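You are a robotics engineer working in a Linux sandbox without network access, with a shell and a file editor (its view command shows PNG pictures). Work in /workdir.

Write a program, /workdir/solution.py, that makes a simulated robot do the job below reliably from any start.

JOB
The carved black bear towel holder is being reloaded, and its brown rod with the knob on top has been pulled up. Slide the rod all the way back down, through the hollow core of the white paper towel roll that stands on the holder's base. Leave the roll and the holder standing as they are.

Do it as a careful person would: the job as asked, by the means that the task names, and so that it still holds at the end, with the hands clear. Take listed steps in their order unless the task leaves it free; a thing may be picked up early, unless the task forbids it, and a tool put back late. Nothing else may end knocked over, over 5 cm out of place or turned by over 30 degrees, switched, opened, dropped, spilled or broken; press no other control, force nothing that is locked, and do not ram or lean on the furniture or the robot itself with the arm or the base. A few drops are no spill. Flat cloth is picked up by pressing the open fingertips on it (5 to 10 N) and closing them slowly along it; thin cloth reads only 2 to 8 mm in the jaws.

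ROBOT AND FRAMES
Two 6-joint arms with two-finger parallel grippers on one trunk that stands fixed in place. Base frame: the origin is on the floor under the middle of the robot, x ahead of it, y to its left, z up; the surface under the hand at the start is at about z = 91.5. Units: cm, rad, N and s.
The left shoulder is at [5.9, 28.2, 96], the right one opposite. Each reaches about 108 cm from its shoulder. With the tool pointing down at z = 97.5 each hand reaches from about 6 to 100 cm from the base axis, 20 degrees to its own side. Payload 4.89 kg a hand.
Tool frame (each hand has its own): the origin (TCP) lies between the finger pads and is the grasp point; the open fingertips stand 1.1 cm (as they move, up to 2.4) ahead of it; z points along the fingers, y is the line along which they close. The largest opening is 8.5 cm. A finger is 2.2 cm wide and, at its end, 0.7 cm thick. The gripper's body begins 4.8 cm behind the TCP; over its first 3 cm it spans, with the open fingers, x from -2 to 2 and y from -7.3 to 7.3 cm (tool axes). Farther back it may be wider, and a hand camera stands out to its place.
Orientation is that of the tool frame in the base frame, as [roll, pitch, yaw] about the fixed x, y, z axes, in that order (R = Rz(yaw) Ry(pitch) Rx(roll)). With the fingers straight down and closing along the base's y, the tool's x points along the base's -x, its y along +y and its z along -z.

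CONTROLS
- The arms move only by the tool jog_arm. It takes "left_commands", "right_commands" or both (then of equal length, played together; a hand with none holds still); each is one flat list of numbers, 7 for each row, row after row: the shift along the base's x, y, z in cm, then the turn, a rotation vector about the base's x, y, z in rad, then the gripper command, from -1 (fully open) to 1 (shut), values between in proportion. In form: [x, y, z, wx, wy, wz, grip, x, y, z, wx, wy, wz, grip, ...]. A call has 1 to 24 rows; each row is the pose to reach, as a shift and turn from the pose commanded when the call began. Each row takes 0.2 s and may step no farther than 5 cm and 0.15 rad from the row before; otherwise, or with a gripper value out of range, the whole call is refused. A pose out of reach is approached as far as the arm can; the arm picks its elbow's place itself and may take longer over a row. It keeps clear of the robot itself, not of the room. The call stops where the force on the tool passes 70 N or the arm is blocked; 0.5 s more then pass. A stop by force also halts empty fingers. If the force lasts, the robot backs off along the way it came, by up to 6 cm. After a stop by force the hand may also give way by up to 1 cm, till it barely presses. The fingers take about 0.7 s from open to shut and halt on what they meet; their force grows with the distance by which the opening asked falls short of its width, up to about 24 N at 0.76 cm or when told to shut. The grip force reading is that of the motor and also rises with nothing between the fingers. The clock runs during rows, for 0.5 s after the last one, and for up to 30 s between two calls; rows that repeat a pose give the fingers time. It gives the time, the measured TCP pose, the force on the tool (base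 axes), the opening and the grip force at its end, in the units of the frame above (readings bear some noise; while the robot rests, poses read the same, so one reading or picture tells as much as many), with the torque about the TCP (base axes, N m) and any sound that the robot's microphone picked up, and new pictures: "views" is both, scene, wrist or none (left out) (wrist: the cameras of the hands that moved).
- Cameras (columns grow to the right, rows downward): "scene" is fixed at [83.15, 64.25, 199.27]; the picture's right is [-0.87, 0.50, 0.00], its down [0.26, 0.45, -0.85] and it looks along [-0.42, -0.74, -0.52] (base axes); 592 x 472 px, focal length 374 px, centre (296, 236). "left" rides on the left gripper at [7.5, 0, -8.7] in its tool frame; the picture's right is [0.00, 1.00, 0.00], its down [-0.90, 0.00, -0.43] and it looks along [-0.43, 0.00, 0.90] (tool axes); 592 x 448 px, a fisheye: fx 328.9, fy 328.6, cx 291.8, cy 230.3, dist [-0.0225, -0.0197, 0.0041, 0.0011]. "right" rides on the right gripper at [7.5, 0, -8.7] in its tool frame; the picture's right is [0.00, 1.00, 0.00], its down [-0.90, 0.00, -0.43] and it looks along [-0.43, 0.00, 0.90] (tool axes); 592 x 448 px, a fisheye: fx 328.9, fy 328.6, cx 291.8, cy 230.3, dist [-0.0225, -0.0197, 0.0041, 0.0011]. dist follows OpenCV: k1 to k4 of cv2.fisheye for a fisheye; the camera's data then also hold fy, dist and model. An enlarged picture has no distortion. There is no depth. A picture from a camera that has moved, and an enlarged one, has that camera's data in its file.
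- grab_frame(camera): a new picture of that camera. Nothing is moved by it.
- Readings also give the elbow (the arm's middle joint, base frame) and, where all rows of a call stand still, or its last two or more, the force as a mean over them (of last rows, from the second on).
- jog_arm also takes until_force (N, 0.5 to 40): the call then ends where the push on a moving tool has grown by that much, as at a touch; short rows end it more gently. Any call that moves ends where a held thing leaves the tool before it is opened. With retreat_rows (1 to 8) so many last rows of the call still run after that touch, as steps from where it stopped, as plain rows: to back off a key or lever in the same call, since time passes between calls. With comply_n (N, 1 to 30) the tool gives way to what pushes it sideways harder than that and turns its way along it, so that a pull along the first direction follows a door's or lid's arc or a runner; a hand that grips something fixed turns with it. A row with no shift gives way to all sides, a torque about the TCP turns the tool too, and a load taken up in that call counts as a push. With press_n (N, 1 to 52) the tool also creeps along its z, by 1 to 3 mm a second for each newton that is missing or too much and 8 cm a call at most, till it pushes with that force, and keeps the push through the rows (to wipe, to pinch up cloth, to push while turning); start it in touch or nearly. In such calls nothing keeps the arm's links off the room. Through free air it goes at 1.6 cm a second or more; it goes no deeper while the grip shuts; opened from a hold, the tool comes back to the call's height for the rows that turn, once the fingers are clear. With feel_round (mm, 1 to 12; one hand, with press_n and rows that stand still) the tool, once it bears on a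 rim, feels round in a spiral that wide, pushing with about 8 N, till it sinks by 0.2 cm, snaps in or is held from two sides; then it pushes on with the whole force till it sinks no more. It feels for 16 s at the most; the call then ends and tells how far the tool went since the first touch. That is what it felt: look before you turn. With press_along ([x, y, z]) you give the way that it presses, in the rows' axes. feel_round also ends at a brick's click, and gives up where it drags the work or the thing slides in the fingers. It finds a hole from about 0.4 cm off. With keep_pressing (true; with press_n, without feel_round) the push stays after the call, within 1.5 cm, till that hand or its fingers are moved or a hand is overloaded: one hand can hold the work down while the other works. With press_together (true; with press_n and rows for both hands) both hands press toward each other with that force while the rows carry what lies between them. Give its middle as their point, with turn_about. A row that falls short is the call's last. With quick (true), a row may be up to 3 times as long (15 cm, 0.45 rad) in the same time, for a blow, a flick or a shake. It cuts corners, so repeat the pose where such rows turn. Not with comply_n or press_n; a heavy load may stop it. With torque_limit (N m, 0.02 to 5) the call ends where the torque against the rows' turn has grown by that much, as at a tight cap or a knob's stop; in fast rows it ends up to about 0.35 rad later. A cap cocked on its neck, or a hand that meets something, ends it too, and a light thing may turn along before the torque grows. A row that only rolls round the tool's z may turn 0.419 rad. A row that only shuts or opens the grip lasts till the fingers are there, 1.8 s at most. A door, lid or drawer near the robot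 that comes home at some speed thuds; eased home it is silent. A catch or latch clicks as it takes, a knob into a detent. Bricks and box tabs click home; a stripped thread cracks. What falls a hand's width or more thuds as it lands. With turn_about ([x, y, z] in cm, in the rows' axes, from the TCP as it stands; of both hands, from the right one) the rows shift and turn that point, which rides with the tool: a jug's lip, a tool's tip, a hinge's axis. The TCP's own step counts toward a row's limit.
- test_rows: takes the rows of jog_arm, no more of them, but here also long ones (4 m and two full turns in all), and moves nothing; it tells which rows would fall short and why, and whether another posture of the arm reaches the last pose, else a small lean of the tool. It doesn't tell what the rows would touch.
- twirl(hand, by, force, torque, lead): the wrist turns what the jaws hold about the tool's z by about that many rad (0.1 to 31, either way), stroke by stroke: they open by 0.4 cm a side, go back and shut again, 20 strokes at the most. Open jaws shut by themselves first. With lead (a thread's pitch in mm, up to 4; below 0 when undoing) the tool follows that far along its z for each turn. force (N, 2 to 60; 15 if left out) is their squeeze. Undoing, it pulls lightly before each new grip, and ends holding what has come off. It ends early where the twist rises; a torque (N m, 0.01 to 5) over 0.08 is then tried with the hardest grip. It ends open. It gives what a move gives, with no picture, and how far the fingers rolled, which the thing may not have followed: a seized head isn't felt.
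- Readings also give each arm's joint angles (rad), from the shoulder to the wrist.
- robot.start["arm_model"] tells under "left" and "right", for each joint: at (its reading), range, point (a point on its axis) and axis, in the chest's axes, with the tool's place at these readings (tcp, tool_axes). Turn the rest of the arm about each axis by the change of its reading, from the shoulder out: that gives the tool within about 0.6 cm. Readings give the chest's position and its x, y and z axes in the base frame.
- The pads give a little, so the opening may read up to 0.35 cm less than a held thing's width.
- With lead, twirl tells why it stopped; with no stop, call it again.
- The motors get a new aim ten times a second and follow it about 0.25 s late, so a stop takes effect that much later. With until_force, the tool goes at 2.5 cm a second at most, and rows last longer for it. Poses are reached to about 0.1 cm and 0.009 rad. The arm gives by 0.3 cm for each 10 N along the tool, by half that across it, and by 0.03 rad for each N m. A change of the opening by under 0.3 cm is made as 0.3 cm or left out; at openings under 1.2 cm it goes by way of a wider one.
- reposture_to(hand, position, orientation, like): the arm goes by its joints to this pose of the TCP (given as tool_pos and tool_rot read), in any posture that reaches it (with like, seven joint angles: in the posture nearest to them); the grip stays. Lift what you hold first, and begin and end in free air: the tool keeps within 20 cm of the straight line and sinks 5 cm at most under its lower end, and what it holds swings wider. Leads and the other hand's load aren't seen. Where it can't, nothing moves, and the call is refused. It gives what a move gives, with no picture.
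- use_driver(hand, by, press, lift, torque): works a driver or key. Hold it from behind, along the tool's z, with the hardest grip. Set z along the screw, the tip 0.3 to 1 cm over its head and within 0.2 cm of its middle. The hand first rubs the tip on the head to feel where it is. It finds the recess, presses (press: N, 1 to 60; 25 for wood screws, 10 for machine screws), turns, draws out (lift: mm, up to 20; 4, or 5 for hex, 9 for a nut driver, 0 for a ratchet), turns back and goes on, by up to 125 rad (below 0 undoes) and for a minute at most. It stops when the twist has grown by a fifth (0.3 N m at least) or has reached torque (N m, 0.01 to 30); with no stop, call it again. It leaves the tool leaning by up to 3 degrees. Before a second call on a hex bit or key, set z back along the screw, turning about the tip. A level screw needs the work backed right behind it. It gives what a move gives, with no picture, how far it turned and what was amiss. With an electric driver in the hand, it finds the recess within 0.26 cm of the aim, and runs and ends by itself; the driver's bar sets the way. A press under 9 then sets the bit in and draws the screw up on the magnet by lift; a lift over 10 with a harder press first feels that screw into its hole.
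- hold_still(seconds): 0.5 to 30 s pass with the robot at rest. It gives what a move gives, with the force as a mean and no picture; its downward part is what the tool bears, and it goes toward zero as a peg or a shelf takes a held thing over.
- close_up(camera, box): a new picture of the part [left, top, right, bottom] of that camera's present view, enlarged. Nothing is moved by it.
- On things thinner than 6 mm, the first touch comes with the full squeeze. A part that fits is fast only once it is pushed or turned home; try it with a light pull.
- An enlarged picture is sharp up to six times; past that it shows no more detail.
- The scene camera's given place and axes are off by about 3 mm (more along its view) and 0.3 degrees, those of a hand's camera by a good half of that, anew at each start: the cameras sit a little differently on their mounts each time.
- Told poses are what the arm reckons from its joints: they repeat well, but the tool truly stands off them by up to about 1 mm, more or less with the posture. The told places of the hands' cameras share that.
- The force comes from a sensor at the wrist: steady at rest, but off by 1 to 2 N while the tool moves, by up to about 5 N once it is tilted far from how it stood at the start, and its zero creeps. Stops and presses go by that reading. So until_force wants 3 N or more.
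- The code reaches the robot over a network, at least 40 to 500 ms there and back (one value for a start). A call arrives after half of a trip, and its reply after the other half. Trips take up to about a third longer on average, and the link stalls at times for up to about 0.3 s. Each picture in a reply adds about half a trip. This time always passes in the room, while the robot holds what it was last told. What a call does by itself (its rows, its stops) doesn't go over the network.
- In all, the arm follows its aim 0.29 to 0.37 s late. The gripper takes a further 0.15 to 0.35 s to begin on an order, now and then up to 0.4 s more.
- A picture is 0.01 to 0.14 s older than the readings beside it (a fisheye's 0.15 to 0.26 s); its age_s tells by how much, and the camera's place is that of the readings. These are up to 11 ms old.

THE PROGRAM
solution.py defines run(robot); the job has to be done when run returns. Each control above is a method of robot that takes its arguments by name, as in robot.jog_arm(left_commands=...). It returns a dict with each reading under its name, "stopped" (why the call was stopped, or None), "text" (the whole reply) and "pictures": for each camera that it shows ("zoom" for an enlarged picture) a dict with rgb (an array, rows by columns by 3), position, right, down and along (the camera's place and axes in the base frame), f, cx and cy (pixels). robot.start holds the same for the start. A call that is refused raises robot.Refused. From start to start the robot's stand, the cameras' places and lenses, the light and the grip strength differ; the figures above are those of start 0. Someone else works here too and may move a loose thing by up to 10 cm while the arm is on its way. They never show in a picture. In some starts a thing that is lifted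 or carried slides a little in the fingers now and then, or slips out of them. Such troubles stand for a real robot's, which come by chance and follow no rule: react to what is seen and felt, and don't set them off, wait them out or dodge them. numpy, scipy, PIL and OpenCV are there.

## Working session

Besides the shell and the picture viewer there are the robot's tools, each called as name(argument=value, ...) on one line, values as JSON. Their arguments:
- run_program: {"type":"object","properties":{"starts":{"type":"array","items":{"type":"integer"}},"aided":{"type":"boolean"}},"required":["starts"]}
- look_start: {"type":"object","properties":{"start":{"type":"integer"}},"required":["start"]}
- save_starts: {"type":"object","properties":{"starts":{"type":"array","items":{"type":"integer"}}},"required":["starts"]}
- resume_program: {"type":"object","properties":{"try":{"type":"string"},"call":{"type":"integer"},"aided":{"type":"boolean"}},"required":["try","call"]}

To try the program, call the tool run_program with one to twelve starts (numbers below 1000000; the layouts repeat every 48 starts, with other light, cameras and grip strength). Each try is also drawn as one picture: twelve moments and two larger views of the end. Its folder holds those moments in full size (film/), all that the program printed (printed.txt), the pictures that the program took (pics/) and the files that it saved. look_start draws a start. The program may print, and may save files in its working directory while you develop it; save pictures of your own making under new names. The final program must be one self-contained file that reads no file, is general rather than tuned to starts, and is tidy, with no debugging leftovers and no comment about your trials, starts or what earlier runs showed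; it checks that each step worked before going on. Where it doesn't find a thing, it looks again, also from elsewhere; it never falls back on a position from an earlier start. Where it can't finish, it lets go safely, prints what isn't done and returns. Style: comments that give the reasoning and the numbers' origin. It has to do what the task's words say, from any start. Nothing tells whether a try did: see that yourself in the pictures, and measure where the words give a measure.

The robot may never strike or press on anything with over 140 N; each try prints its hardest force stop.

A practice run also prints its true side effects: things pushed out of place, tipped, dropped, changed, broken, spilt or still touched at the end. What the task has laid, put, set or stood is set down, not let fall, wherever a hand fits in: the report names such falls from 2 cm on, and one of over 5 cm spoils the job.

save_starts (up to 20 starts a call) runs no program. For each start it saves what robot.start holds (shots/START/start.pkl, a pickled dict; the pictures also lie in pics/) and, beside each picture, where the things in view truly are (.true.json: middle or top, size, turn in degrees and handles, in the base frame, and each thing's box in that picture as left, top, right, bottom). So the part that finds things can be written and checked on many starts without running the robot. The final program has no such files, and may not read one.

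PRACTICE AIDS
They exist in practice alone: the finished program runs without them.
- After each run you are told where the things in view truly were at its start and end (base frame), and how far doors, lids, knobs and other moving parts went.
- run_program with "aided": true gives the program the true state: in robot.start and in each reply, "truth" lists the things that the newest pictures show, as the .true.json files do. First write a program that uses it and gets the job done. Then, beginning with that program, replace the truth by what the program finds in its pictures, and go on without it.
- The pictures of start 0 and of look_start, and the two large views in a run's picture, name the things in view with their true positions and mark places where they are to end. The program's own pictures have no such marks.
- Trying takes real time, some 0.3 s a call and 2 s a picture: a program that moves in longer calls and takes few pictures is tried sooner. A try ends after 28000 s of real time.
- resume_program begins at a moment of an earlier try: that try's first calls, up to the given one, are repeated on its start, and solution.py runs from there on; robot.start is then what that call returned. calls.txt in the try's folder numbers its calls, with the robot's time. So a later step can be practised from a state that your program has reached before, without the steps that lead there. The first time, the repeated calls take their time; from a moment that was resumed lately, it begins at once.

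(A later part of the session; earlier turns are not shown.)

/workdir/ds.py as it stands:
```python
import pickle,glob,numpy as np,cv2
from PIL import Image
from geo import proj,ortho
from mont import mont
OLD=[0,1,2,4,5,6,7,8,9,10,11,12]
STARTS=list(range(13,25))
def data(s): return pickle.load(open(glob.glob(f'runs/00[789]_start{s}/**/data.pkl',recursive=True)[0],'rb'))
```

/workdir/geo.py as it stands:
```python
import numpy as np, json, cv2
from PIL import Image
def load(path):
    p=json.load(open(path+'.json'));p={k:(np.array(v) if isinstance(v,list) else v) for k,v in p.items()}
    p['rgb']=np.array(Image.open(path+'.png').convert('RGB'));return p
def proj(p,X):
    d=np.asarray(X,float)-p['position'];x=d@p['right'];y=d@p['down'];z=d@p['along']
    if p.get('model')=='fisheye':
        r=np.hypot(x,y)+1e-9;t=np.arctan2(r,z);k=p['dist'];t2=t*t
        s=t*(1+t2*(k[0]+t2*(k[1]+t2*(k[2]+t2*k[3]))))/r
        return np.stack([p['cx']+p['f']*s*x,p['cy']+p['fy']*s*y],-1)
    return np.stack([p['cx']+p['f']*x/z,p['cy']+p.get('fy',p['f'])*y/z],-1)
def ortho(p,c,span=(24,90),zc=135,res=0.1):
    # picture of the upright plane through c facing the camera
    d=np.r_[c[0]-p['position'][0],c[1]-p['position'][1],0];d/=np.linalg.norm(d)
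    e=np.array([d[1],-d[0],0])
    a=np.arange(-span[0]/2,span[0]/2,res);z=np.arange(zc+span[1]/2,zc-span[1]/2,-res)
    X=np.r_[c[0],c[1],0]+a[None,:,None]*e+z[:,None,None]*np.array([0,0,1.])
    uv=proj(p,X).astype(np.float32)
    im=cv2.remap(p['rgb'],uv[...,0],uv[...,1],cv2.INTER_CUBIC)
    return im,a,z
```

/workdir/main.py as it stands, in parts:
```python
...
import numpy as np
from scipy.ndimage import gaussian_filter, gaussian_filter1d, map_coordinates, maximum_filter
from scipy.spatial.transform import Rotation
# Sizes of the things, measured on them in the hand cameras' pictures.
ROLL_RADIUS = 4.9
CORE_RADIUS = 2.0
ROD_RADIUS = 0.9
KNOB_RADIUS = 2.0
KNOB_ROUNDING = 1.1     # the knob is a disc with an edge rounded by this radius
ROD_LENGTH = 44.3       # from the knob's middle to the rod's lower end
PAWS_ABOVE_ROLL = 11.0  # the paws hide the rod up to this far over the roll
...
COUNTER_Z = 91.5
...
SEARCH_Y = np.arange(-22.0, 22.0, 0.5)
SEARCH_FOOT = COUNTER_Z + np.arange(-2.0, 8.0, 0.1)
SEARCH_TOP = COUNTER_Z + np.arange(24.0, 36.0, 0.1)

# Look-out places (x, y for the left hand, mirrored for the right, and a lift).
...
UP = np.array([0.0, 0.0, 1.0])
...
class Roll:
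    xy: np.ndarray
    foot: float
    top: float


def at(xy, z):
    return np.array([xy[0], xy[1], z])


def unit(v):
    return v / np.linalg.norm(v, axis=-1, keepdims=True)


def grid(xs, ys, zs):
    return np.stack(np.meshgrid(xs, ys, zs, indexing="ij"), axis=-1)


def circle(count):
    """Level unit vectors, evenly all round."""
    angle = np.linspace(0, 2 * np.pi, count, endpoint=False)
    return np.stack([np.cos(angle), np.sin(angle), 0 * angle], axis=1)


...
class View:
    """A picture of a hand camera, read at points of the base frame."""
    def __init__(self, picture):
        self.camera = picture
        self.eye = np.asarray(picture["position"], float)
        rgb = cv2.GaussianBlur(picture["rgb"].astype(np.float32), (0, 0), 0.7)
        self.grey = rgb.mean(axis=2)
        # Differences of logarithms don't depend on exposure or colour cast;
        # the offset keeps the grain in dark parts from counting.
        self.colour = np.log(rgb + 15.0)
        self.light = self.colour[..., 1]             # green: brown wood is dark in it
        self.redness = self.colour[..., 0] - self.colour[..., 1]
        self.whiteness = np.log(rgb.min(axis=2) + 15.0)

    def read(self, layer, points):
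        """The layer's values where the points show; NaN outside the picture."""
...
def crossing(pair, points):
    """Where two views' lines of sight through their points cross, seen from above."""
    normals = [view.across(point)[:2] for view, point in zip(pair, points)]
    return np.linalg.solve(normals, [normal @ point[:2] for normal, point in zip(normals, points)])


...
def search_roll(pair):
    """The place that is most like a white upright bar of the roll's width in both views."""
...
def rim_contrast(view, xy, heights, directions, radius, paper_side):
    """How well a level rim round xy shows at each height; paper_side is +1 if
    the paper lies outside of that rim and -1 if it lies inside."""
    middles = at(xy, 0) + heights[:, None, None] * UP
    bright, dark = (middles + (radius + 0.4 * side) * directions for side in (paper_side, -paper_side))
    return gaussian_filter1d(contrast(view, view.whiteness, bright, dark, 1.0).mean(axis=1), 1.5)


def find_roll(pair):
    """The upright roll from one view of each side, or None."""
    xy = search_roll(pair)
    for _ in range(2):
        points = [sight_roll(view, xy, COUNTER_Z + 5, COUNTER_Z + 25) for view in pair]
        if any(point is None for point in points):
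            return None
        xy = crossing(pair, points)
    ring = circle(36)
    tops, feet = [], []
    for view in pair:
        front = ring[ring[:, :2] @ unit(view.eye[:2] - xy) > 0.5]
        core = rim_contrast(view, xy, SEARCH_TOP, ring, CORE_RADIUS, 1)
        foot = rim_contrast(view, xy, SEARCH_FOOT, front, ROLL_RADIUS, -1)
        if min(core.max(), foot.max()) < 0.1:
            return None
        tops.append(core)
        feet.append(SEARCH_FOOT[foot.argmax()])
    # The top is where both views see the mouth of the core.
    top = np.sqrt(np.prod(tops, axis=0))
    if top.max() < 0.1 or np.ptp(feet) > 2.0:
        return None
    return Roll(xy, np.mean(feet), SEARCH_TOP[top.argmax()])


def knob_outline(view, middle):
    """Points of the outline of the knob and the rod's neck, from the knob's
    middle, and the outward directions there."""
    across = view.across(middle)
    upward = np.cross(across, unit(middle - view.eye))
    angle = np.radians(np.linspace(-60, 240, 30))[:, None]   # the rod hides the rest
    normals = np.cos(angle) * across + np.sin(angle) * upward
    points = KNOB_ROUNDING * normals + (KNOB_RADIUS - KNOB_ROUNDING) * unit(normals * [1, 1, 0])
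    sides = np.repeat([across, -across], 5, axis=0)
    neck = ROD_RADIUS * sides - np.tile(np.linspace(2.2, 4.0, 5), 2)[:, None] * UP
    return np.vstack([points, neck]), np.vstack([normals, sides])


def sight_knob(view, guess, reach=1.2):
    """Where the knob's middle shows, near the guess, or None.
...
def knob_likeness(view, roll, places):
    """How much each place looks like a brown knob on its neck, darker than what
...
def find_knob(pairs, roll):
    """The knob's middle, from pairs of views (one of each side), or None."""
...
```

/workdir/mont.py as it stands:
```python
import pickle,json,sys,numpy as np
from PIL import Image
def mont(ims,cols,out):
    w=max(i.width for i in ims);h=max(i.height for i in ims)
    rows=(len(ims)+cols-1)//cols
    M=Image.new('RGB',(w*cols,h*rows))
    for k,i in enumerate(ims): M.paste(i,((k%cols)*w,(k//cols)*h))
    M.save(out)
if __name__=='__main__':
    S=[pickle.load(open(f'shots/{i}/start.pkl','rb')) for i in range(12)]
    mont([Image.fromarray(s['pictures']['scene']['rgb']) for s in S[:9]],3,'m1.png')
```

View /workdir/m1.png

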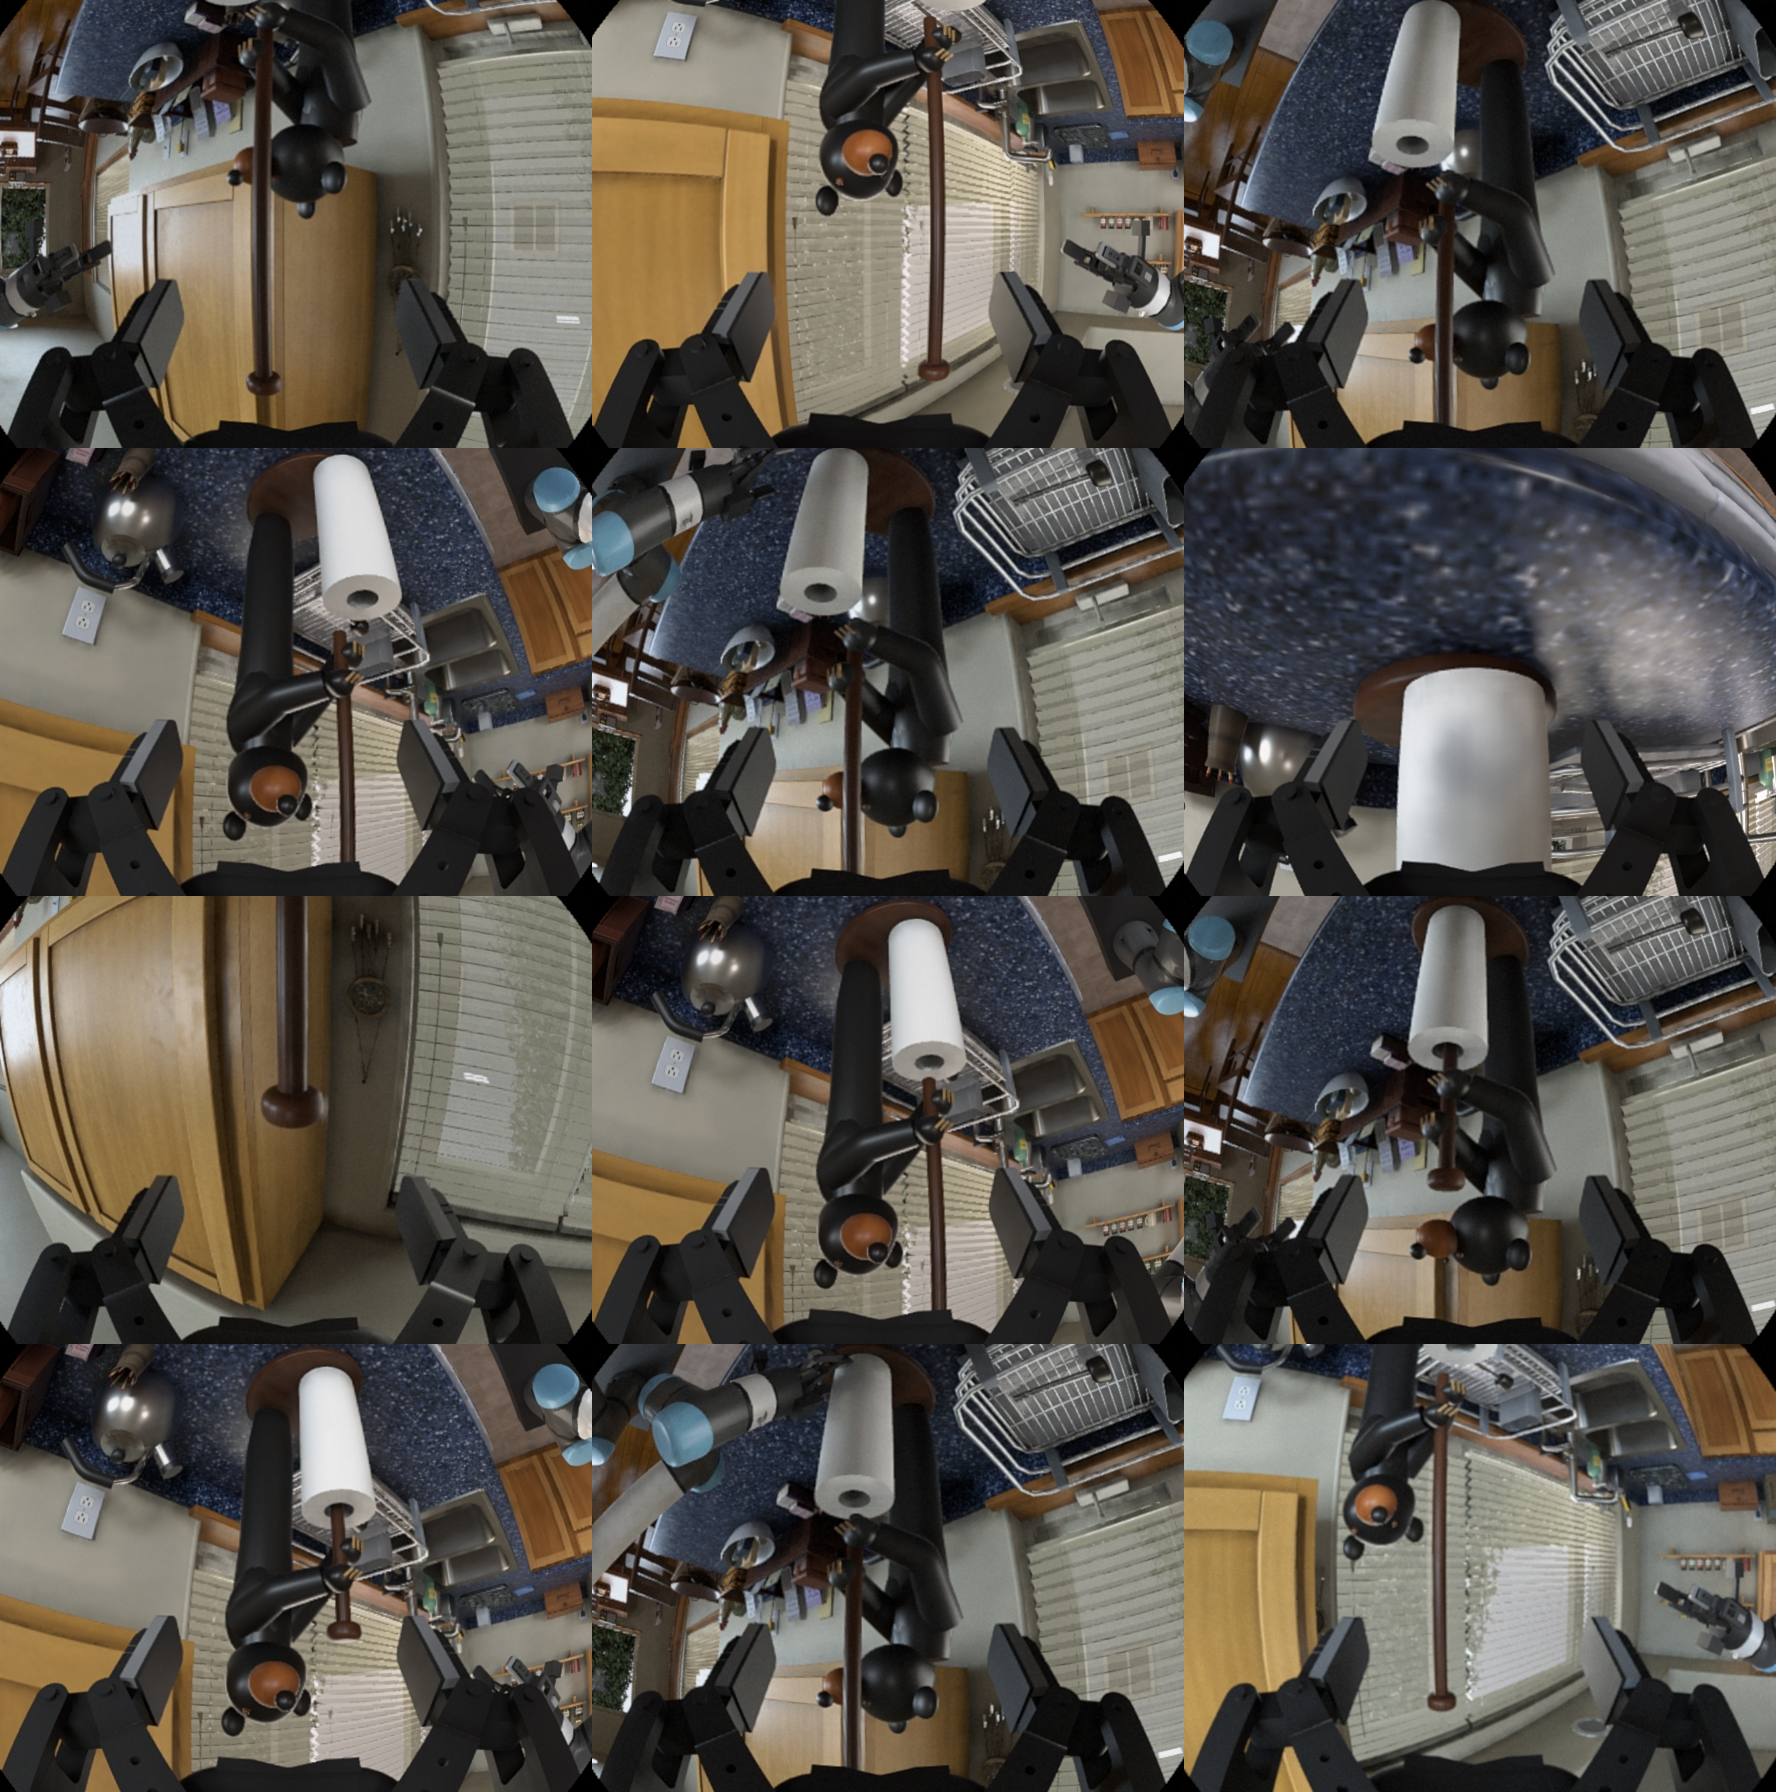

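```bash
cd /workdir && python3 - <<'E'
s=open('main.py').read()
s=s.replace("ROLL_RADIUS = 4.9\n","ROLL_RADIUS = 4.9\nROLL_HEIGHT = 27.5\n")
s=s.replace("""SEARCH_FOOT = COUNTER_Z + np.arange(-2.0, 8.0, 0.1)
SEARCH_TOP = COUNTER_Z + np.arange(24.0, 36.0, 0.1)
""","""SEARCH_FOOT = COUNTER_Z + np.arange(-2.0, 8.0, 0.1)
""")
s=s.replace("""    foot: float
    top: float
""","""    foot: float

    @property
    def top(self):
        return self.foot + ROLL_HEIGHT
""")
a=s.index("    ring = circle(36)\n");b=s.index("def knob_outline")
s=s[:a]+'''    # Its height is where both views see the mouth of the core and, a roll's
    # length lower, at least one sees the near rim of the foot.
    ring = circle(36)
    mouth, foot = 1.0, 0.0
    for view in pair:
        front = ring[ring[:, :2] @ unit(view.eye[:2] - xy) > 0.5]
        mouth = mouth * rim_contrast(view, xy, SEARCH_FOOT + ROLL_HEIGHT, ring, CORE_RADIUS, 1)
        foot = foot + rim_contrast(view, xy, SEARCH_FOOT, front, ROLL_RADIUS, -1)
    score = np.cbrt(mouth * foot)
    return Roll(xy, SEARCH_FOOT[score.argmax()]) if score.max() > 0.15 else None


'''+s[b:]
open('main.py','w').write(s)
E
cat > evalp.py <<'E'
from ds import *
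import main as S,time,sys
from multiprocessing import Pool
np.set_printoptions(precision=2,suppress=True,linewidth=190,sign=' ',floatmode='fixed')
def one(job):
    s,tags=job
    D=data(s)
    V=lambda tag:[S.View(D[tag][0][c]) for c in ('left','right')]
    pairs=[V(x) for x in tags];T=D[tags[-1]][1]
    roll=S.find_roll(pairs[-1]);tr=np.array(T['paper towel roll']['centre']);k=np.array(T['towel holder rod']['handles'][0])
    if roll is None: return f"{s} {tags[-1]} NO ROLL {S.search_roll(pairs[-1])-tr[:2]}",None
    knob=S.find_knob(pairs,roll)
    ar=np.arange(-13,13,.4);pl=S.at(roll.xy,roll.top)+S.grid(ar,ar,np.arange(11,52,.4)).reshape(-1,3)
    sc=np.max([np.minimum(*(S.knob_likeness(v,roll,pl) for v in p)) for p in pairs],0);far=np.linalg.norm(pl-k,axis=1)>2.5
    f=pl[far][sc[far].argmax()]-[k[0],k[1],0]
    rel=None if knob is None else (knob[:2]-roll.xy)-(k-tr)[:2]
    return f"{s:2} {tags[-1]:5} roll {roll.xy-tr[:2]} {roll.foot:.1f} knob {None if knob is None else knob-k} rel {rel} {sc[~far].max():.2f} {sc[far].max():.2f} {f.round(0).astype(int)}",None if knob is None else np.r_[roll.xy-tr[:2],roll.foot-93.7,knob-k,rel,sc[~far].max(),sc[far].max()]
if __name__=='__main__':
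    sets={'0':(STARTS,['high0','low0']),'1':(STARTS,['high1','low1']),'2':(STARTS,['high2','low2']),'B':(STARTS,['highB','lowB']),'o0':(OLD,['high0','low0']),'o1':(OLD,['high0','low1']),'o2':(OLD,['low2'])}
    verbose='-v' in sys.argv
    with Pool(8) as P:
        for name,(ss,tags) in sets.items():
            R=P.map(one,[(s,tags) for s in ss])
            for t,v in R:
                if v is None or verbose or abs(v[:8]).max()>1 or v[8]-v[9]<.15: print('  ',t)
            A=np.array([v for t,v in R if v is not None]);print(name,len(A),'mean',A.mean(0),'sd',A.std(0)[:8],'min true %.2f max false %.2f'%(A[:,8].min(),A[:,9].max()))
E
nproc; time python3 evalp.py
```

```text
2
   13 low0  roll [ 0.17 -0.23] 93.6 knob None rel None 0.00 0.54 [  3  -6 144]
   15 low0  roll [ 0.09 -0.40] 93.5 knob [  4.43  -9.22 -23.70] rel [ 4.34 -8.82] 0.00 0.60 [  5  -9 144]
   16 low0  roll [ 0.14 -0.19] 93.6 knob [-0.09 -0.29 -0.41] rel [-0.23 -0.11] 0.65 0.65 [  2  -6 144]
   17 low0  roll [-0.11 -0.25] 93.6 knob [-0.56 -0.46 -0.30] rel [-0.45 -0.22] 0.85 0.71 [ -1  -1 166]
   20 low0  roll [-0.09 -0.03] 93.4 knob [  2.50  -4.96 -26.03] rel [ 2.58 -4.93] 0.00 0.61 [  3  -4 141]
   21 low0  roll [-0.15 -0.24] 93.3 knob [-0.42 -0.36 -0.27] rel [-0.27 -0.12] 0.68 0.64 [  1  -6 144]
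   23 low0  roll [ 0.05 -0.15] 93.3 knob None rel None 0.00 0.51 [  3  -6 143]
0 10 mean [ 0.01 -0.23 -0.20  0.53 -1.64 -5.16  0.52 -1.41  0.67  0.63] sd [ 0.11  0.13  0.13  1.54  2.89  9.87  1.53  2.87] min true 0.00 max false 0.71
   14 low1  roll [ 0.08  0.01] 93.5 knob [-0.17 -0.13 -0.26] rel [-0.25 -0.14] 0.77 0.69 [ 12 -13 149]
   16 low1  roll [ 0.15 -0.25] 93.6 knob [-0.14 -0.29 -0.38] rel [-0.29 -0.04] 0.70 0.70 [  1  -6 144]
   17 low1  roll [-0.15 -0.29] 93.6 knob [-0.48 -0.41 -0.27] rel [-0.33 -0.12] 0.83 0.72 [ -2   0 166]
   21 low1  roll [-0.09 -0.28] 93.3 knob [  1.94  -5.99 -23.69] rel [ 2.03 -5.71] 0.69 0.72 [  2  -6 144]
   22 low1  roll [-0.03 -0.20] 93.6 knob [-0.26 -0.16 -0.24] rel [-0.23  0.04] 0.81 0.68 [ -2   0 166]
   24 low1  roll [ 0.09 -0.29] 93.6 knob None rel None 0.87 0.63 [ 12 -13 146]
1 11 mean [ 0.00 -0.20 -0.20  0.07 -0.74 -2.38  0.07 -0.54  0.86  0.69] sd [ 0.10  0.11  0.13  0.62  1.66  6.74  0.65  1.64] min true 0.69 max false 0.72
   17 low2  roll [-0.05 -0.19] 93.6 knob [ 0.06 -0.22 -0.40] rel [ 0.11 -0.02] 0.79 0.66 [  1  -5 145]
   18 low2  roll [-0.13 -0.15] 93.8 knob [ 0.11 -0.06 -0.23] rel [ 0.24  0.09] 0.73 0.62 [  4  -5 144]
2 12 mean [ 0.03 -0.20 -0.17  0.08 -0.10 -0.35  0.05  0.10  0.80  0.62] sd [ 0.10  0.12  0.14  0.07  0.10  0.08  0.10  0.06] min true 0.73 max false 0.66
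   14 lowB  roll [ 0.10 -0.02] 93.4 knob [ 0.07  0.03 -0.20] rel [-0.03  0.05] 0.89 0.74 [ -5 -10 134]
   18 lowB  roll [-0.15 -0.41] 93.6 knob [ 0.07 -0.39  0.03] rel [ 0.22  0.01] 0.88 0.74 [  0  -2 137]
   20 lowB  roll [-0.08 -0.14] 93.3 knob [-0.09  0.06 -0.32] rel [-0.01  0.20] 0.73 0.70 [ -6 -10 133]
B 12 mean [ 0.03 -0.34 -0.26 -0.03 -0.12 -0.19 -0.06  0.22  0.86  0.69] sd [ 0.11  0.17  0.13  0.16  0.14  0.11  0.14  0.15] min true 0.73 max false 0.78
    4 low0  roll [-0.12 -0.57] 93.7 knob [-0.22 -0.17  0.07] rel [-0.10  0.41] 0.77 0.70 [ -1   0 135]
    7 low0  roll [-0.09 -0.26] 93.5 knob [-0.09 -0.35 -0.08] rel [-0.00 -0.10] 0.73 0.61 [  1  -1 134]
    8 low0  roll [ 0.25 -0.52] 93.8 knob None rel None 0.74 0.61 [ -4 -12 134]
o0 11 mean [ 0.00 -0.18 -0.24 -0.04 -0.01 -0.13 -0.04  0.17  0.83  0.62] sd [ 0.14  0.35  0.16  0.11  0.32  0.12  0.10  0.17] min true 0.73 max false 0.70
    0 low1  roll [-0.13 -0.40] 93.3 knob None rel None 0.84 0.74 [ -6 -11 135]
    4 low1  roll [-0.22 -0.31] 93.7 knob [-0.21 -0.20  0.06] rel [ 0.01  0.11] 0.72 0.68 [   1    3  132]
    7 low1  roll [-0.11 -0.32] 93.5 knob [-0.07 -0.36 -0.11] rel [ 0.04 -0.03] 0.76 0.68 [ -9 -12 135]
    8 low1  roll [ 0.25 -0.19] 93.4 knob [ 0.09  0.42 -0.06] rel [-0.16  0.61] 0.77 0.65 [   0    2  134]
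    9 low1  roll [ 0.15 -0.63] 93.7 knob [ 0.05 -0.40 -0.10] rel [-0.10  0.23] 0.76 0.68 [   1    2  132]
   10 low1  roll [-0.06  0.18] 93.6 knob [ 0.12  0.34 -0.05] rel [ 0.17  0.15] 0.82 0.73 [ -1  -1 136]
   12 low1  roll [-0.30 -0.49] 93.3 knob [-0.15 -0.37 -0.10] rel [ 0.15  0.12] 0.76 0.63 [ -9 -11 135]
o1 11 mean [-0.03 -0.12 -0.20 -0.03  0.03 -0.12  0.01  0.15  0.81  0.65] sd [ 0.15  0.28  0.13  0.11  0.32  0.12  0.10  0.19] min true 0.72 max false 0.73
o2 12 mean [-0.04 -0.23 -0.09 -0.01 -0.07 -0.27  0.03  0.16  0.95  0.57] sd [ 0.14  0.30  0.20  0.12  0.29  0.09  0.06  0.07] min true 0.92 max false 0.62/workdir/main.py:273: RuntimeWarning: All-NaN slice encountered
  paper = np.nanmedian(view.read(view.redness, at(roll.xy, roll.top) + 3.5 * circle(12)))
/workdir/main.py:273: RuntimeWarning: All-NaN slice encountered
  paper = np.nanmedian(view.read(view.redness, at(roll.xy, roll.top) + 3.5 * circle(12)))
/workdir/main.py:273: RuntimeWarning: All-NaN slice encountered
  paper = np.nanmedian(view.read(view.redness, at(roll.xy, roll.top) + 3.5 * circle(12)))
/workdir/main.py:273: RuntimeWarning: All-NaN slice encountered
  paper = np.nanmedian(view.read(view.redness, at(roll.xy, roll.top) + 3.5 * circle(12)))

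real	1m7.111s
user	1m50.395s
sys	0m21.172s
```

```bash
cd /workdir && cat > col.py <<'E'
from ds import *
import main as S
np.set_printoptions(precision=2,suppress=True,linewidth=190,sign=' ',floatmode='fixed')
ims=[]
for s in STARTS:
    D=data(s);out=[]
    for c in ('left','right'):
        lo=S.View(D['low0'][0][c]);T=D['low0'][1];r=np.array(T['paper towel roll']['centre'])
        P=S.at(r,121.2)+3.5*S.circle(12)
        paper=np.array([np.median(lo.read(lo.colour[...,i],P)) for i in range(3)])
        for tag in ('high0','low2'):
            v=S.View(D[tag][0][c]);k=np.array(D[tag][1]['towel holder rod']['handles'][0])
            pts,_=S.knob_outline(v,k)
            col=np.array([np.median(v.read(v.colour[...,i],k+.6*pts[:30])) for i in range(3)])-paper
            out.append(np.array([col[1],col[0]-col[1],col[1]-col[2]]))
            if s in (13,14,17,18,20,21):
                C=v.colour-paper;rg=C[...,0]-C[...,1];gb=C[...,1]-C[...,2]
                b=np.clip(rg/.2,0,1)*np.clip((rg-gb+.1)/.2,0,1)
                ims.append(Image.fromarray((b*255).astype('u1')[:,120:470]))
    print(s,*out)
mont(ims,6,'m1.png')
E
python3 col.py
```

```text
13 [-1.24  0.30  0.17] [-1.21  0.26  0.18] [-0.94  0.29  0.20] [-1.03  0.27  0.19]
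14 [-1.46  0.29  0.18] [-1.14  0.24  0.18] [-0.81  0.31  0.23] [-0.78  0.27  0.19]
15 [-1.18  0.26  0.16] [-1.04  0.16  0.10] [-1.29  0.24  0.14] [-1.11  0.24  0.13]
16 [-1.41  0.24  0.25] [-1.09  0.18  0.08] [-1.07  0.29  0.22] [-0.80  0.23  0.14]
17 [-1.29  0.26  0.13] [-1.16  0.24  0.16] [-0.85  0.30  0.21] [-0.89  0.25  0.14]
18 [-1.19  0.29  0.16] [-1.17  0.27  0.18] [-0.95  0.29  0.21] [-1.04  0.28  0.16]
19 [-1.23  0.26  0.11] [-1.08  0.22  0.11] [-1.22  0.27  0.20] [-1.18  0.24  0.14]
20 [-1.16  0.29  0.18] [-0.93  0.16  0.05] [-1.21  0.30  0.16] [-1.06  0.27  0.14]
21 [-1.23  0.30  0.17] [-0.77  0.10  0.06] [-1.01  0.32  0.19] [-0.90  0.25  0.16]
22 [-1.24  0.27  0.12] [-1.03  0.25  0.15] [-1.03  0.30  0.19] [-0.88  0.25  0.16]
23 [-1.30  0.29  0.18] [-1.12  0.20  0.11] [-0.78  0.30  0.18] [-0.90  0.27  0.13]
24 [-1.28  0.25  0.14] [-1.12  0.22  0.14] [-1.10  0.22  0.17] [-1.14  0.22  0.16]
```

View /workdir/m1.png

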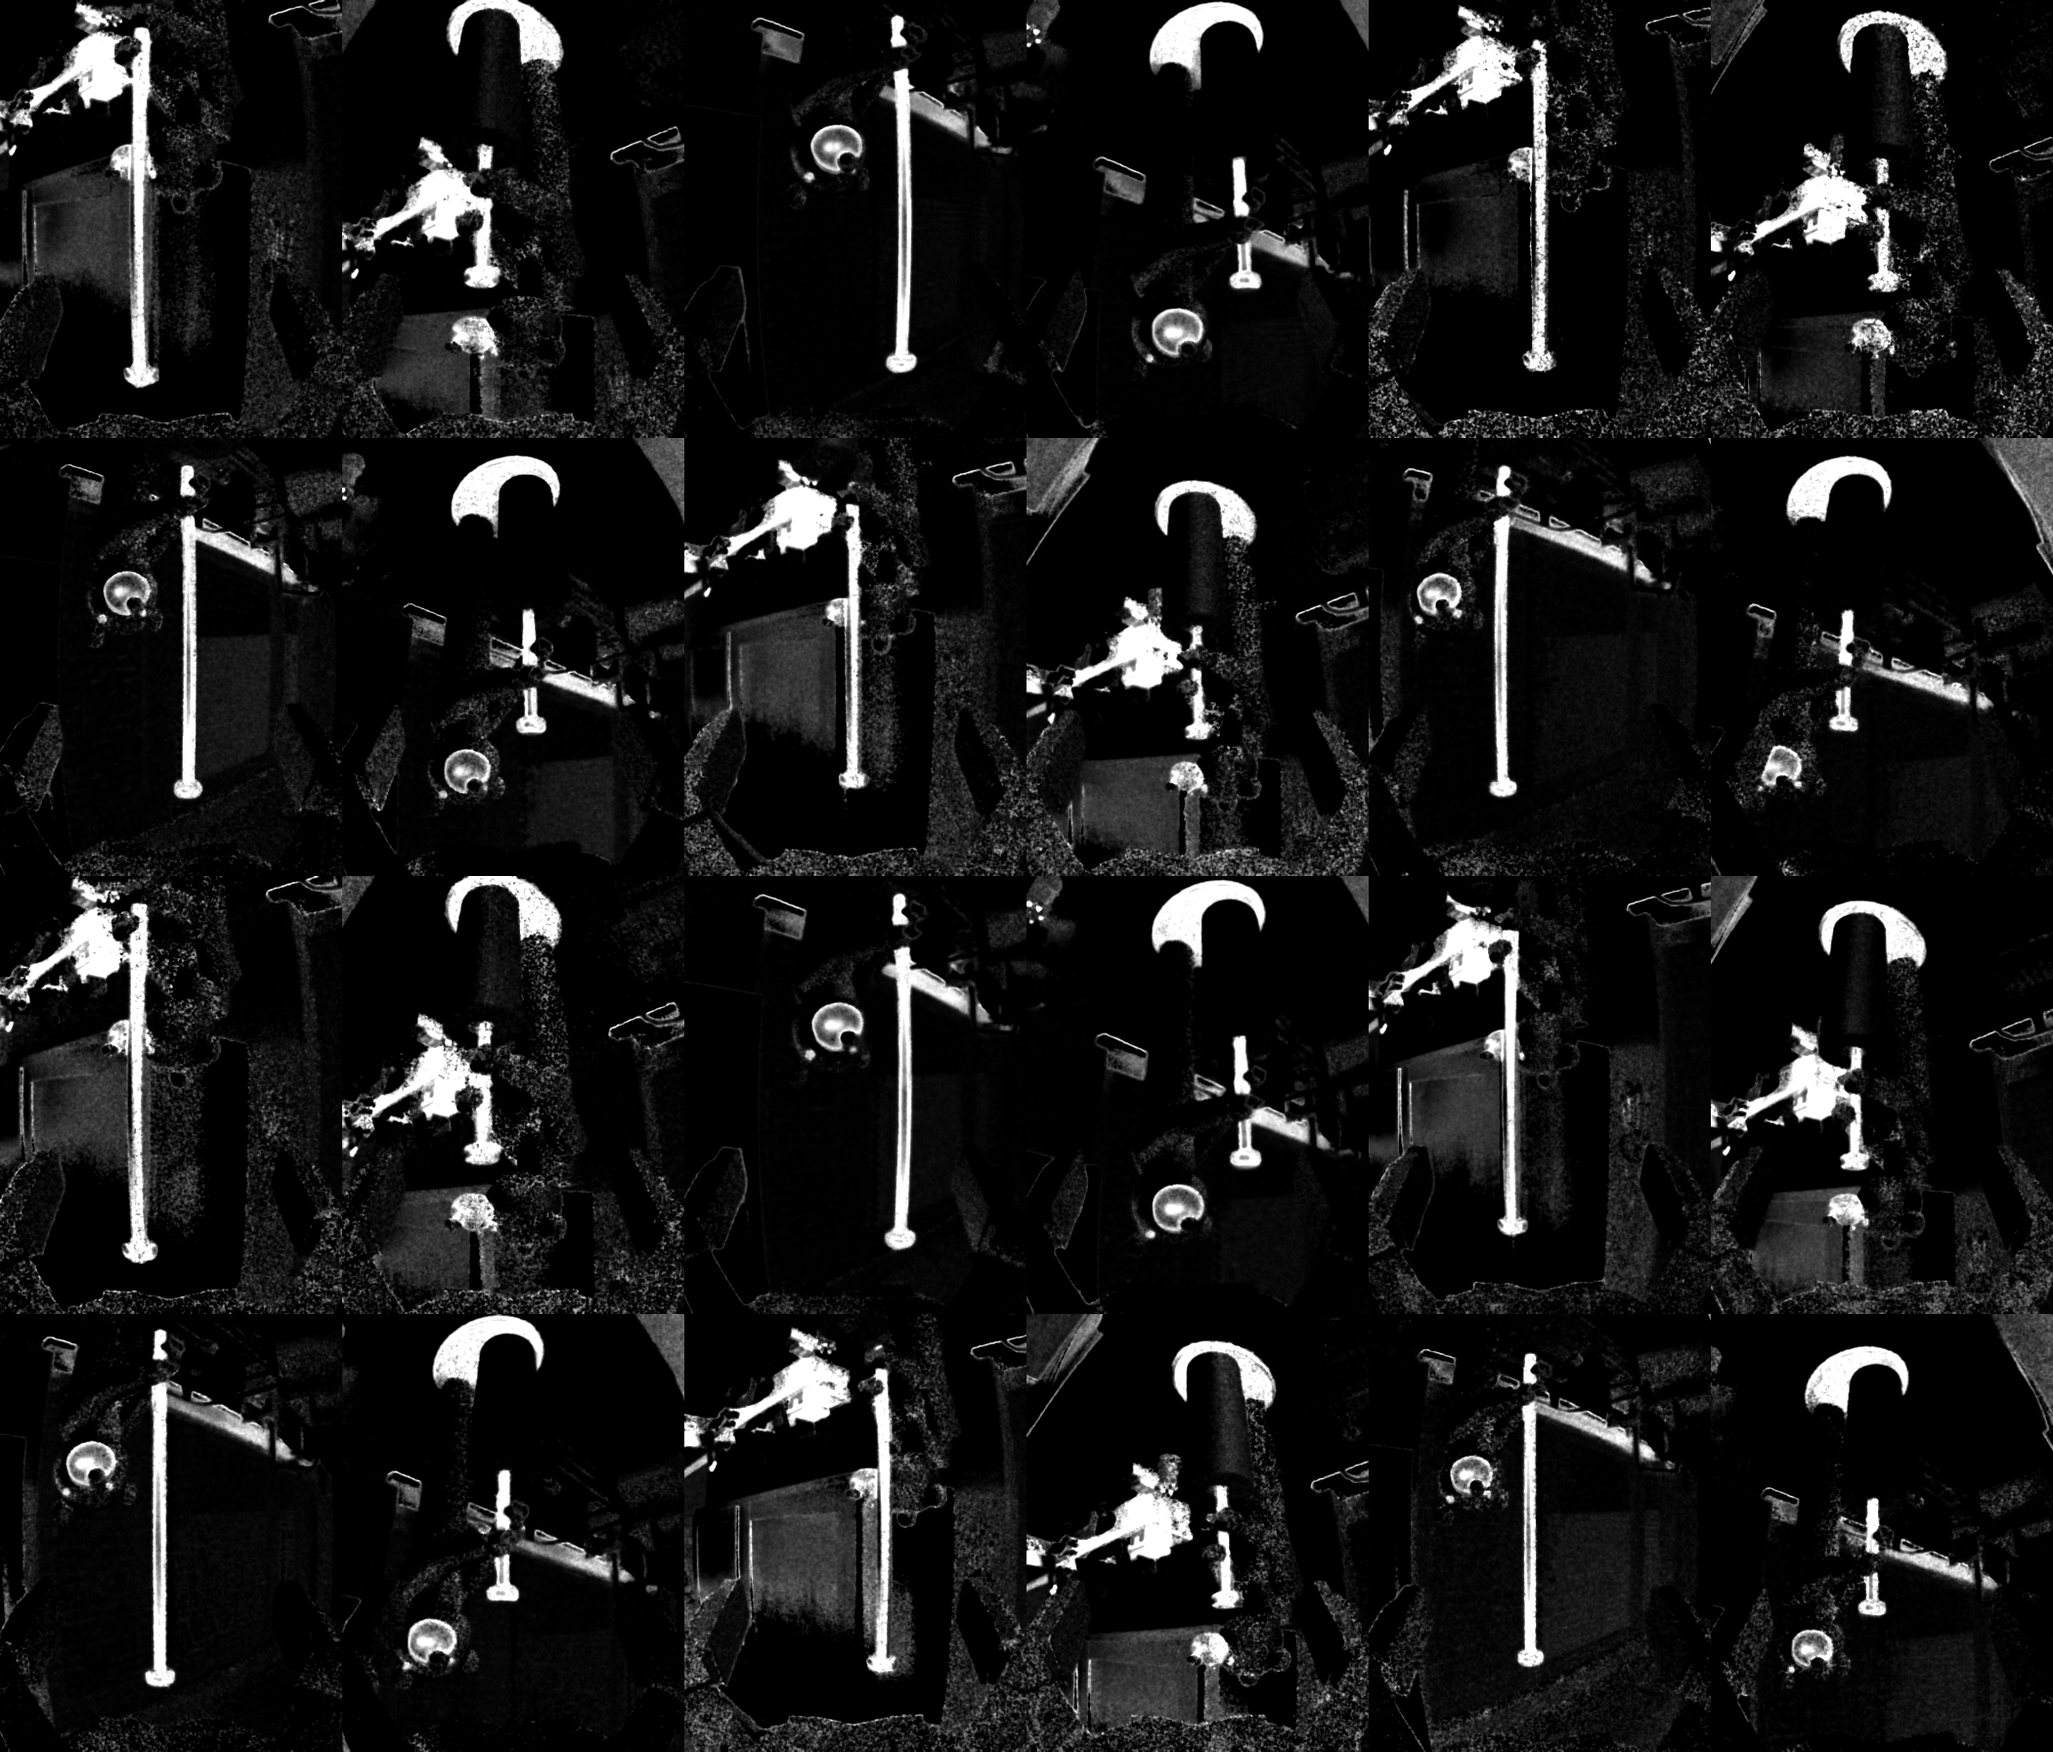

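```bash
cd /workdir && cat > rect.py <<'E'
from ds import *
from PIL import ImageDraw
ims=[]
for c in ('left','right'):
  for s in STARTS:
    D=data(s);p=D['high1'][0][c];k=D['high1'][1]['towel holder rod']['handles'][0]
    im,a,z=ortho(p,k,span=(8,44),zc=150,res=.05)
    im=(255*(im/255.)**.6).astype('u1')
    I=Image.fromarray(im);d=ImageDraw.Draw(I)
    for x in (-.9,.9):
        for y in (200,400,700): d.line([((x+4)/.05,y),((x+4)/.05,y+20)],fill=(0,255,0))
    ims.append(I)
mont(ims[:12],12,'m1.png')
E
python3 rect.py
```

```text
(no output)
```

View /workdir/m1.png

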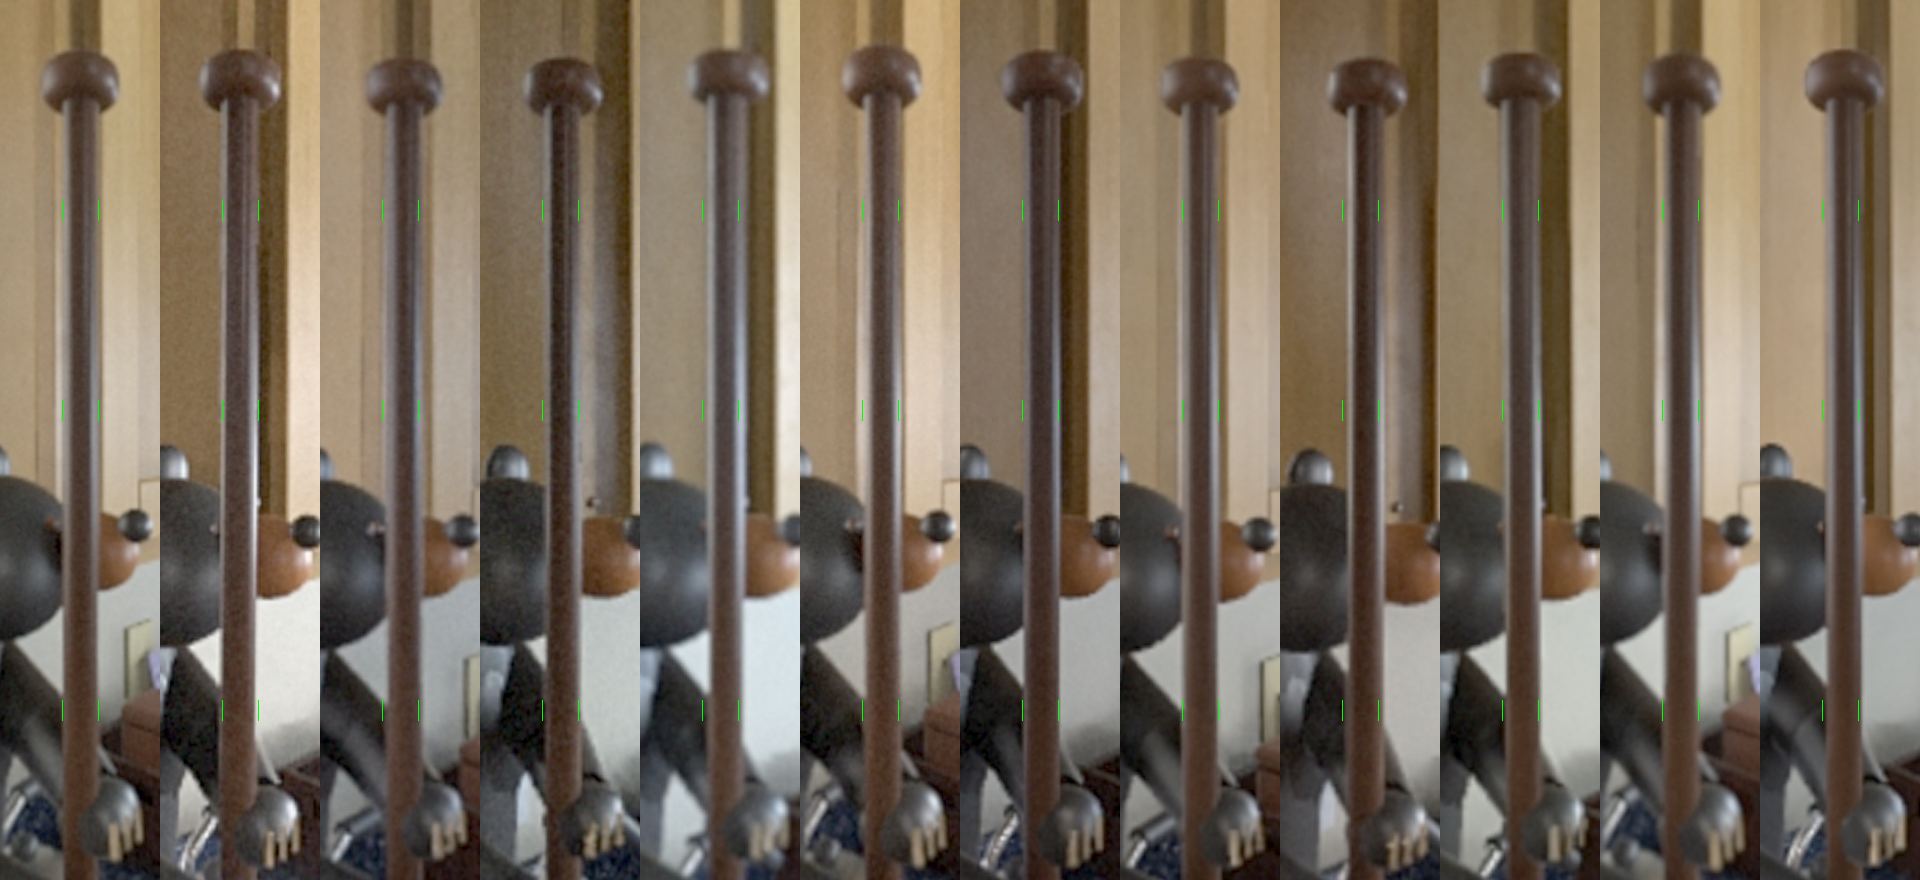

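```bash
cd /workdir && python3 - <<'E'
s=open('main.py').read()
a=s.index("def knob_outline");
s=s[:a]+'''def sight_knob(view, guess, roll, reach=1.2):
    """Where the knob's middle shows, within reach of the guess, or None.

    The outline of the knob and of the shaft down to the paws is shifted over
    the picture till it lies on the strongest changes of colour.
    """
    across = view.across(guess)
    upward = np.cross(across, unit(guess - view.eye))
    angle = np.radians(np.linspace(-60, 240, 30))[:, None]   # the shaft hides the rest
    normals = np.cos(angle) * across + np.sin(angle) * upward
    knob = KNOB_ROUNDING * normals + (KNOB_RADIUS - KNOB_ROUNDING) * unit(normals * [1, 1, 0])
    drops = np.arange(KNOB_RADIUS, guess[2] - roll.top - PAWS_ABOVE_ROLL, 1.0)
    sides = np.repeat([across, -across], len(drops), axis=0)
    shaft = ROD_RADIUS * sides - np.tile(drops, 2)[:, None] * UP
    shifts = np.arange(-reach, reach + 0.01, 0.06)
    middles = guess + shifts[:, None, None] * across + shifts[:, None] * UP
    outline, outward = middles[:, :, None] + np.vstack([knob, shaft]), 0.15 * np.vstack([normals, sides])
    # Hue counts more than light: glints make the rim of the polished wood now
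    # lighter and now darker than what lies behind it.
    steps = [weight * (view.read(layer, outline + outward) - view.read(layer, outline - outward))
             for weight, layer in ((1, view.light), (HUE, view.redness), (HUE, view.yellowness))]
    # The root lets many fair edges outweigh a few strong ones.
    score = gaussian_filter(np.sqrt(np.linalg.norm(np.nan_to_num(steps), axis=0)).mean(axis=2), 1.0)
    index = np.unravel_index(score.argmax(), score.shape)
    on_border = min(index) == 0 or max(index) == len(shifts) - 1
    global LAST;LAST=score[index] / np.median(score)
    return None if on_border else middles[index]
HUE=3

def brownness(view, lower_view, roll):
    """A layer from 0 to 1 that tells the rod's red-brown wood from the rest."""
    # The roll's white top, seen by the same camera, tells that camera's colour cast.
    paper = at(roll.xy, roll.top) + (ROLL_RADIUS + CORE_RADIUS) / 2 * circle(12)
    red = view.redness - np.nanmedian(lower_view.read(lower_view.redness, paper))
    yellow = view.yellowness - np.nanmedian(lower_view.read(lower_view.yellowness, paper))
    # The rod is a fifth redder than paper or more, and unlike oak more red than yellow.
    return np.clip(red / 0.2, 0, 1) * np.clip((red - yellow + 0.1) / 0.2, 0, 1)


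def knob_likeness(view, brown, roll, places):
    """How much each place looks like a brown knob that ends a brown shaft: 0 to 1.

    It is worked out on the upright plane through the roll's axis, which each
    place's line of sight passes through.
    """
    cell = 0.2
    across = view.across(roll.xy)
    corner = at(roll.xy, roll.top) - 24 * across
    plane = corner + cell * (np.arange(240)[:, None, None] * across + np.arange(320)[:, None] * UP)
    wood = np.nan_to_num(view.read(brown, plane))

    def patch(aside, above, width, height):
        mean = uniform_filter(wood, (round(width / cell), round(height / cell)))
        return shift(mean, (-aside / cell, -above / cell), order=1)

    head = patch(0, 0, 3.4, 1.8) - np.maximum(patch(0, 2.6, 3.4, 1.8), patch(0, 2.6, 1.0, 1.8))
    neck = patch(0, -3.2, 1.0, 3.0) - (patch(-1.8, -3.2, 1.0, 3.0) + patch(1.8, -3.2, 1.0, 3.0)) / 2
    # The two cameras differ by a cell or two on where a thing is.
    likeness = maximum_filter(np.sqrt(head.clip(0) * neck.clip(0)), 3)
    ahead = np.cross(UP, across)
    rays = places - view.eye
    hits = view.eye + rays * ((corner - view.eye) @ ahead / (rays @ ahead))[:, None] - corner
    return map_coordinates(likeness, [hits @ across / cell, hits[:, 2] / cell], order=1)


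def find_knob(upper, lower, roll):
    """The knob's middle, from the upper and the lower pair of views, or None."""
    # Roll and rod both stand over the base, which is 19 cm wide.
    around = np.arange(-13.0, 13.0, 0.4)
    heights = np.arange(PAWS_ABOVE_ROLL, ROD_LENGTH + 8, 0.4)
    places = at(roll.xy, roll.top) + grid(around, around, heights).reshape(-1, 3)
    pairs = (upper, lower)
    scores = np.array([np.sqrt(np.prod([knob_likeness(view, brownness(view, low, roll), roll, places)
                                        for view, low in zip(pair, lower)], axis=0)) for pair in pairs])
    global SC;SC=(places,scores.max(0))
    which, index = np.unravel_index(scores.argmax(), scores.shape)
    if scores[which, index] < 0.4:
        return None
    pair, knob = pairs[which], places[index]
    for _ in range(2):
        points = [sight_knob(view, knob, roll) for view in pair]
        if any(point is None for point in points):
            return None
        knob = at(crossing(pair, points), np.mean(points, axis=0)[2])
    return knob
'''
s=s.replace("map_coordinates, maximum_filter","map_coordinates, maximum_filter, shift, uniform_filter")
s=s.replace("""        self.colour = np.log(rgb + 15.0)
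        self.light = self.colour[..., 1]             # green: brown wood is dark in it
        self.redness = self.colour[..., 0] - self.colour[..., 1]
""","""        red, green, blue = np.moveaxis(np.log(rgb + 15.0), 2, 0)
        self.light, self.redness, self.yellowness = green, red - green, green - blue
""")
open('main.py','w').write(s)
s=open('evalp.py').read()
s=s.replace("knob=S.find_knob(pairs,roll)","knob=S.find_knob(pairs[0],pairs[-1],roll)")
a=s.index("    ar=np.arange");b=s.index(";far=")
s=s[:a]+"    pl,sc=S.SC"+s[b:]
s=s.replace("Pool(8)","Pool(2)")
open('evalp.py','w').write(s)
E
time python3 evalp.py
```

```text
0 12 mean [ 0.02 -0.22 -0.21 -0.04 -0.19 -0.21 -0.06  0.03  0.88  0.46] sd [ 0.11  0.12  0.14  0.13  0.10  0.11  0.09  0.08] min true 0.82 max false 0.52
1 12 mean [ 0.01 -0.21 -0.19 -0.04 -0.20 -0.21 -0.06  0.01  0.90  0.48] sd [ 0.10  0.11  0.13  0.13  0.09  0.10  0.11  0.06] min true 0.83 max false 0.52
2 12 mean [ 0.03 -0.20 -0.17  0.09 -0.11 -0.30  0.06  0.09  0.86  0.48] sd [ 0.10  0.12  0.14  0.06  0.10  0.17  0.08  0.07] min true 0.82 max false 0.58
B 12 mean [ 0.03 -0.34 -0.26 -0.02 -0.13 -0.21 -0.05  0.21  0.88  0.50] sd [ 0.11  0.17  0.13  0.14  0.15  0.11  0.11  0.10] min true 0.83 max false 0.54
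o0 12 mean [ 0.02 -0.21 -0.21 -0.02 -0.02 -0.14 -0.04  0.19  0.88  0.48] sd [ 0.15  0.35  0.18  0.13  0.28  0.11  0.06  0.17] min true 0.84 max false 0.52
o1 12 mean [-0.04 -0.14 -0.22 -0.01 -0.04 -0.14  0.03  0.11  0.89  0.49] sd [ 0.14  0.28  0.14  0.12  0.29  0.11  0.06  0.09] min true 0.86 max false 0.53
o2 12 mean [-0.04 -0.23 -0.09 -0.03 -0.10 -0.26  0.01  0.13  0.78  0.38] sd [ 0.14  0.30  0.20  0.11  0.28  0.09  0.06  0.06] min true 0.73 max false 0.51
real	0m28.836s
user	0m54.810s
sys	0m2.072s
```

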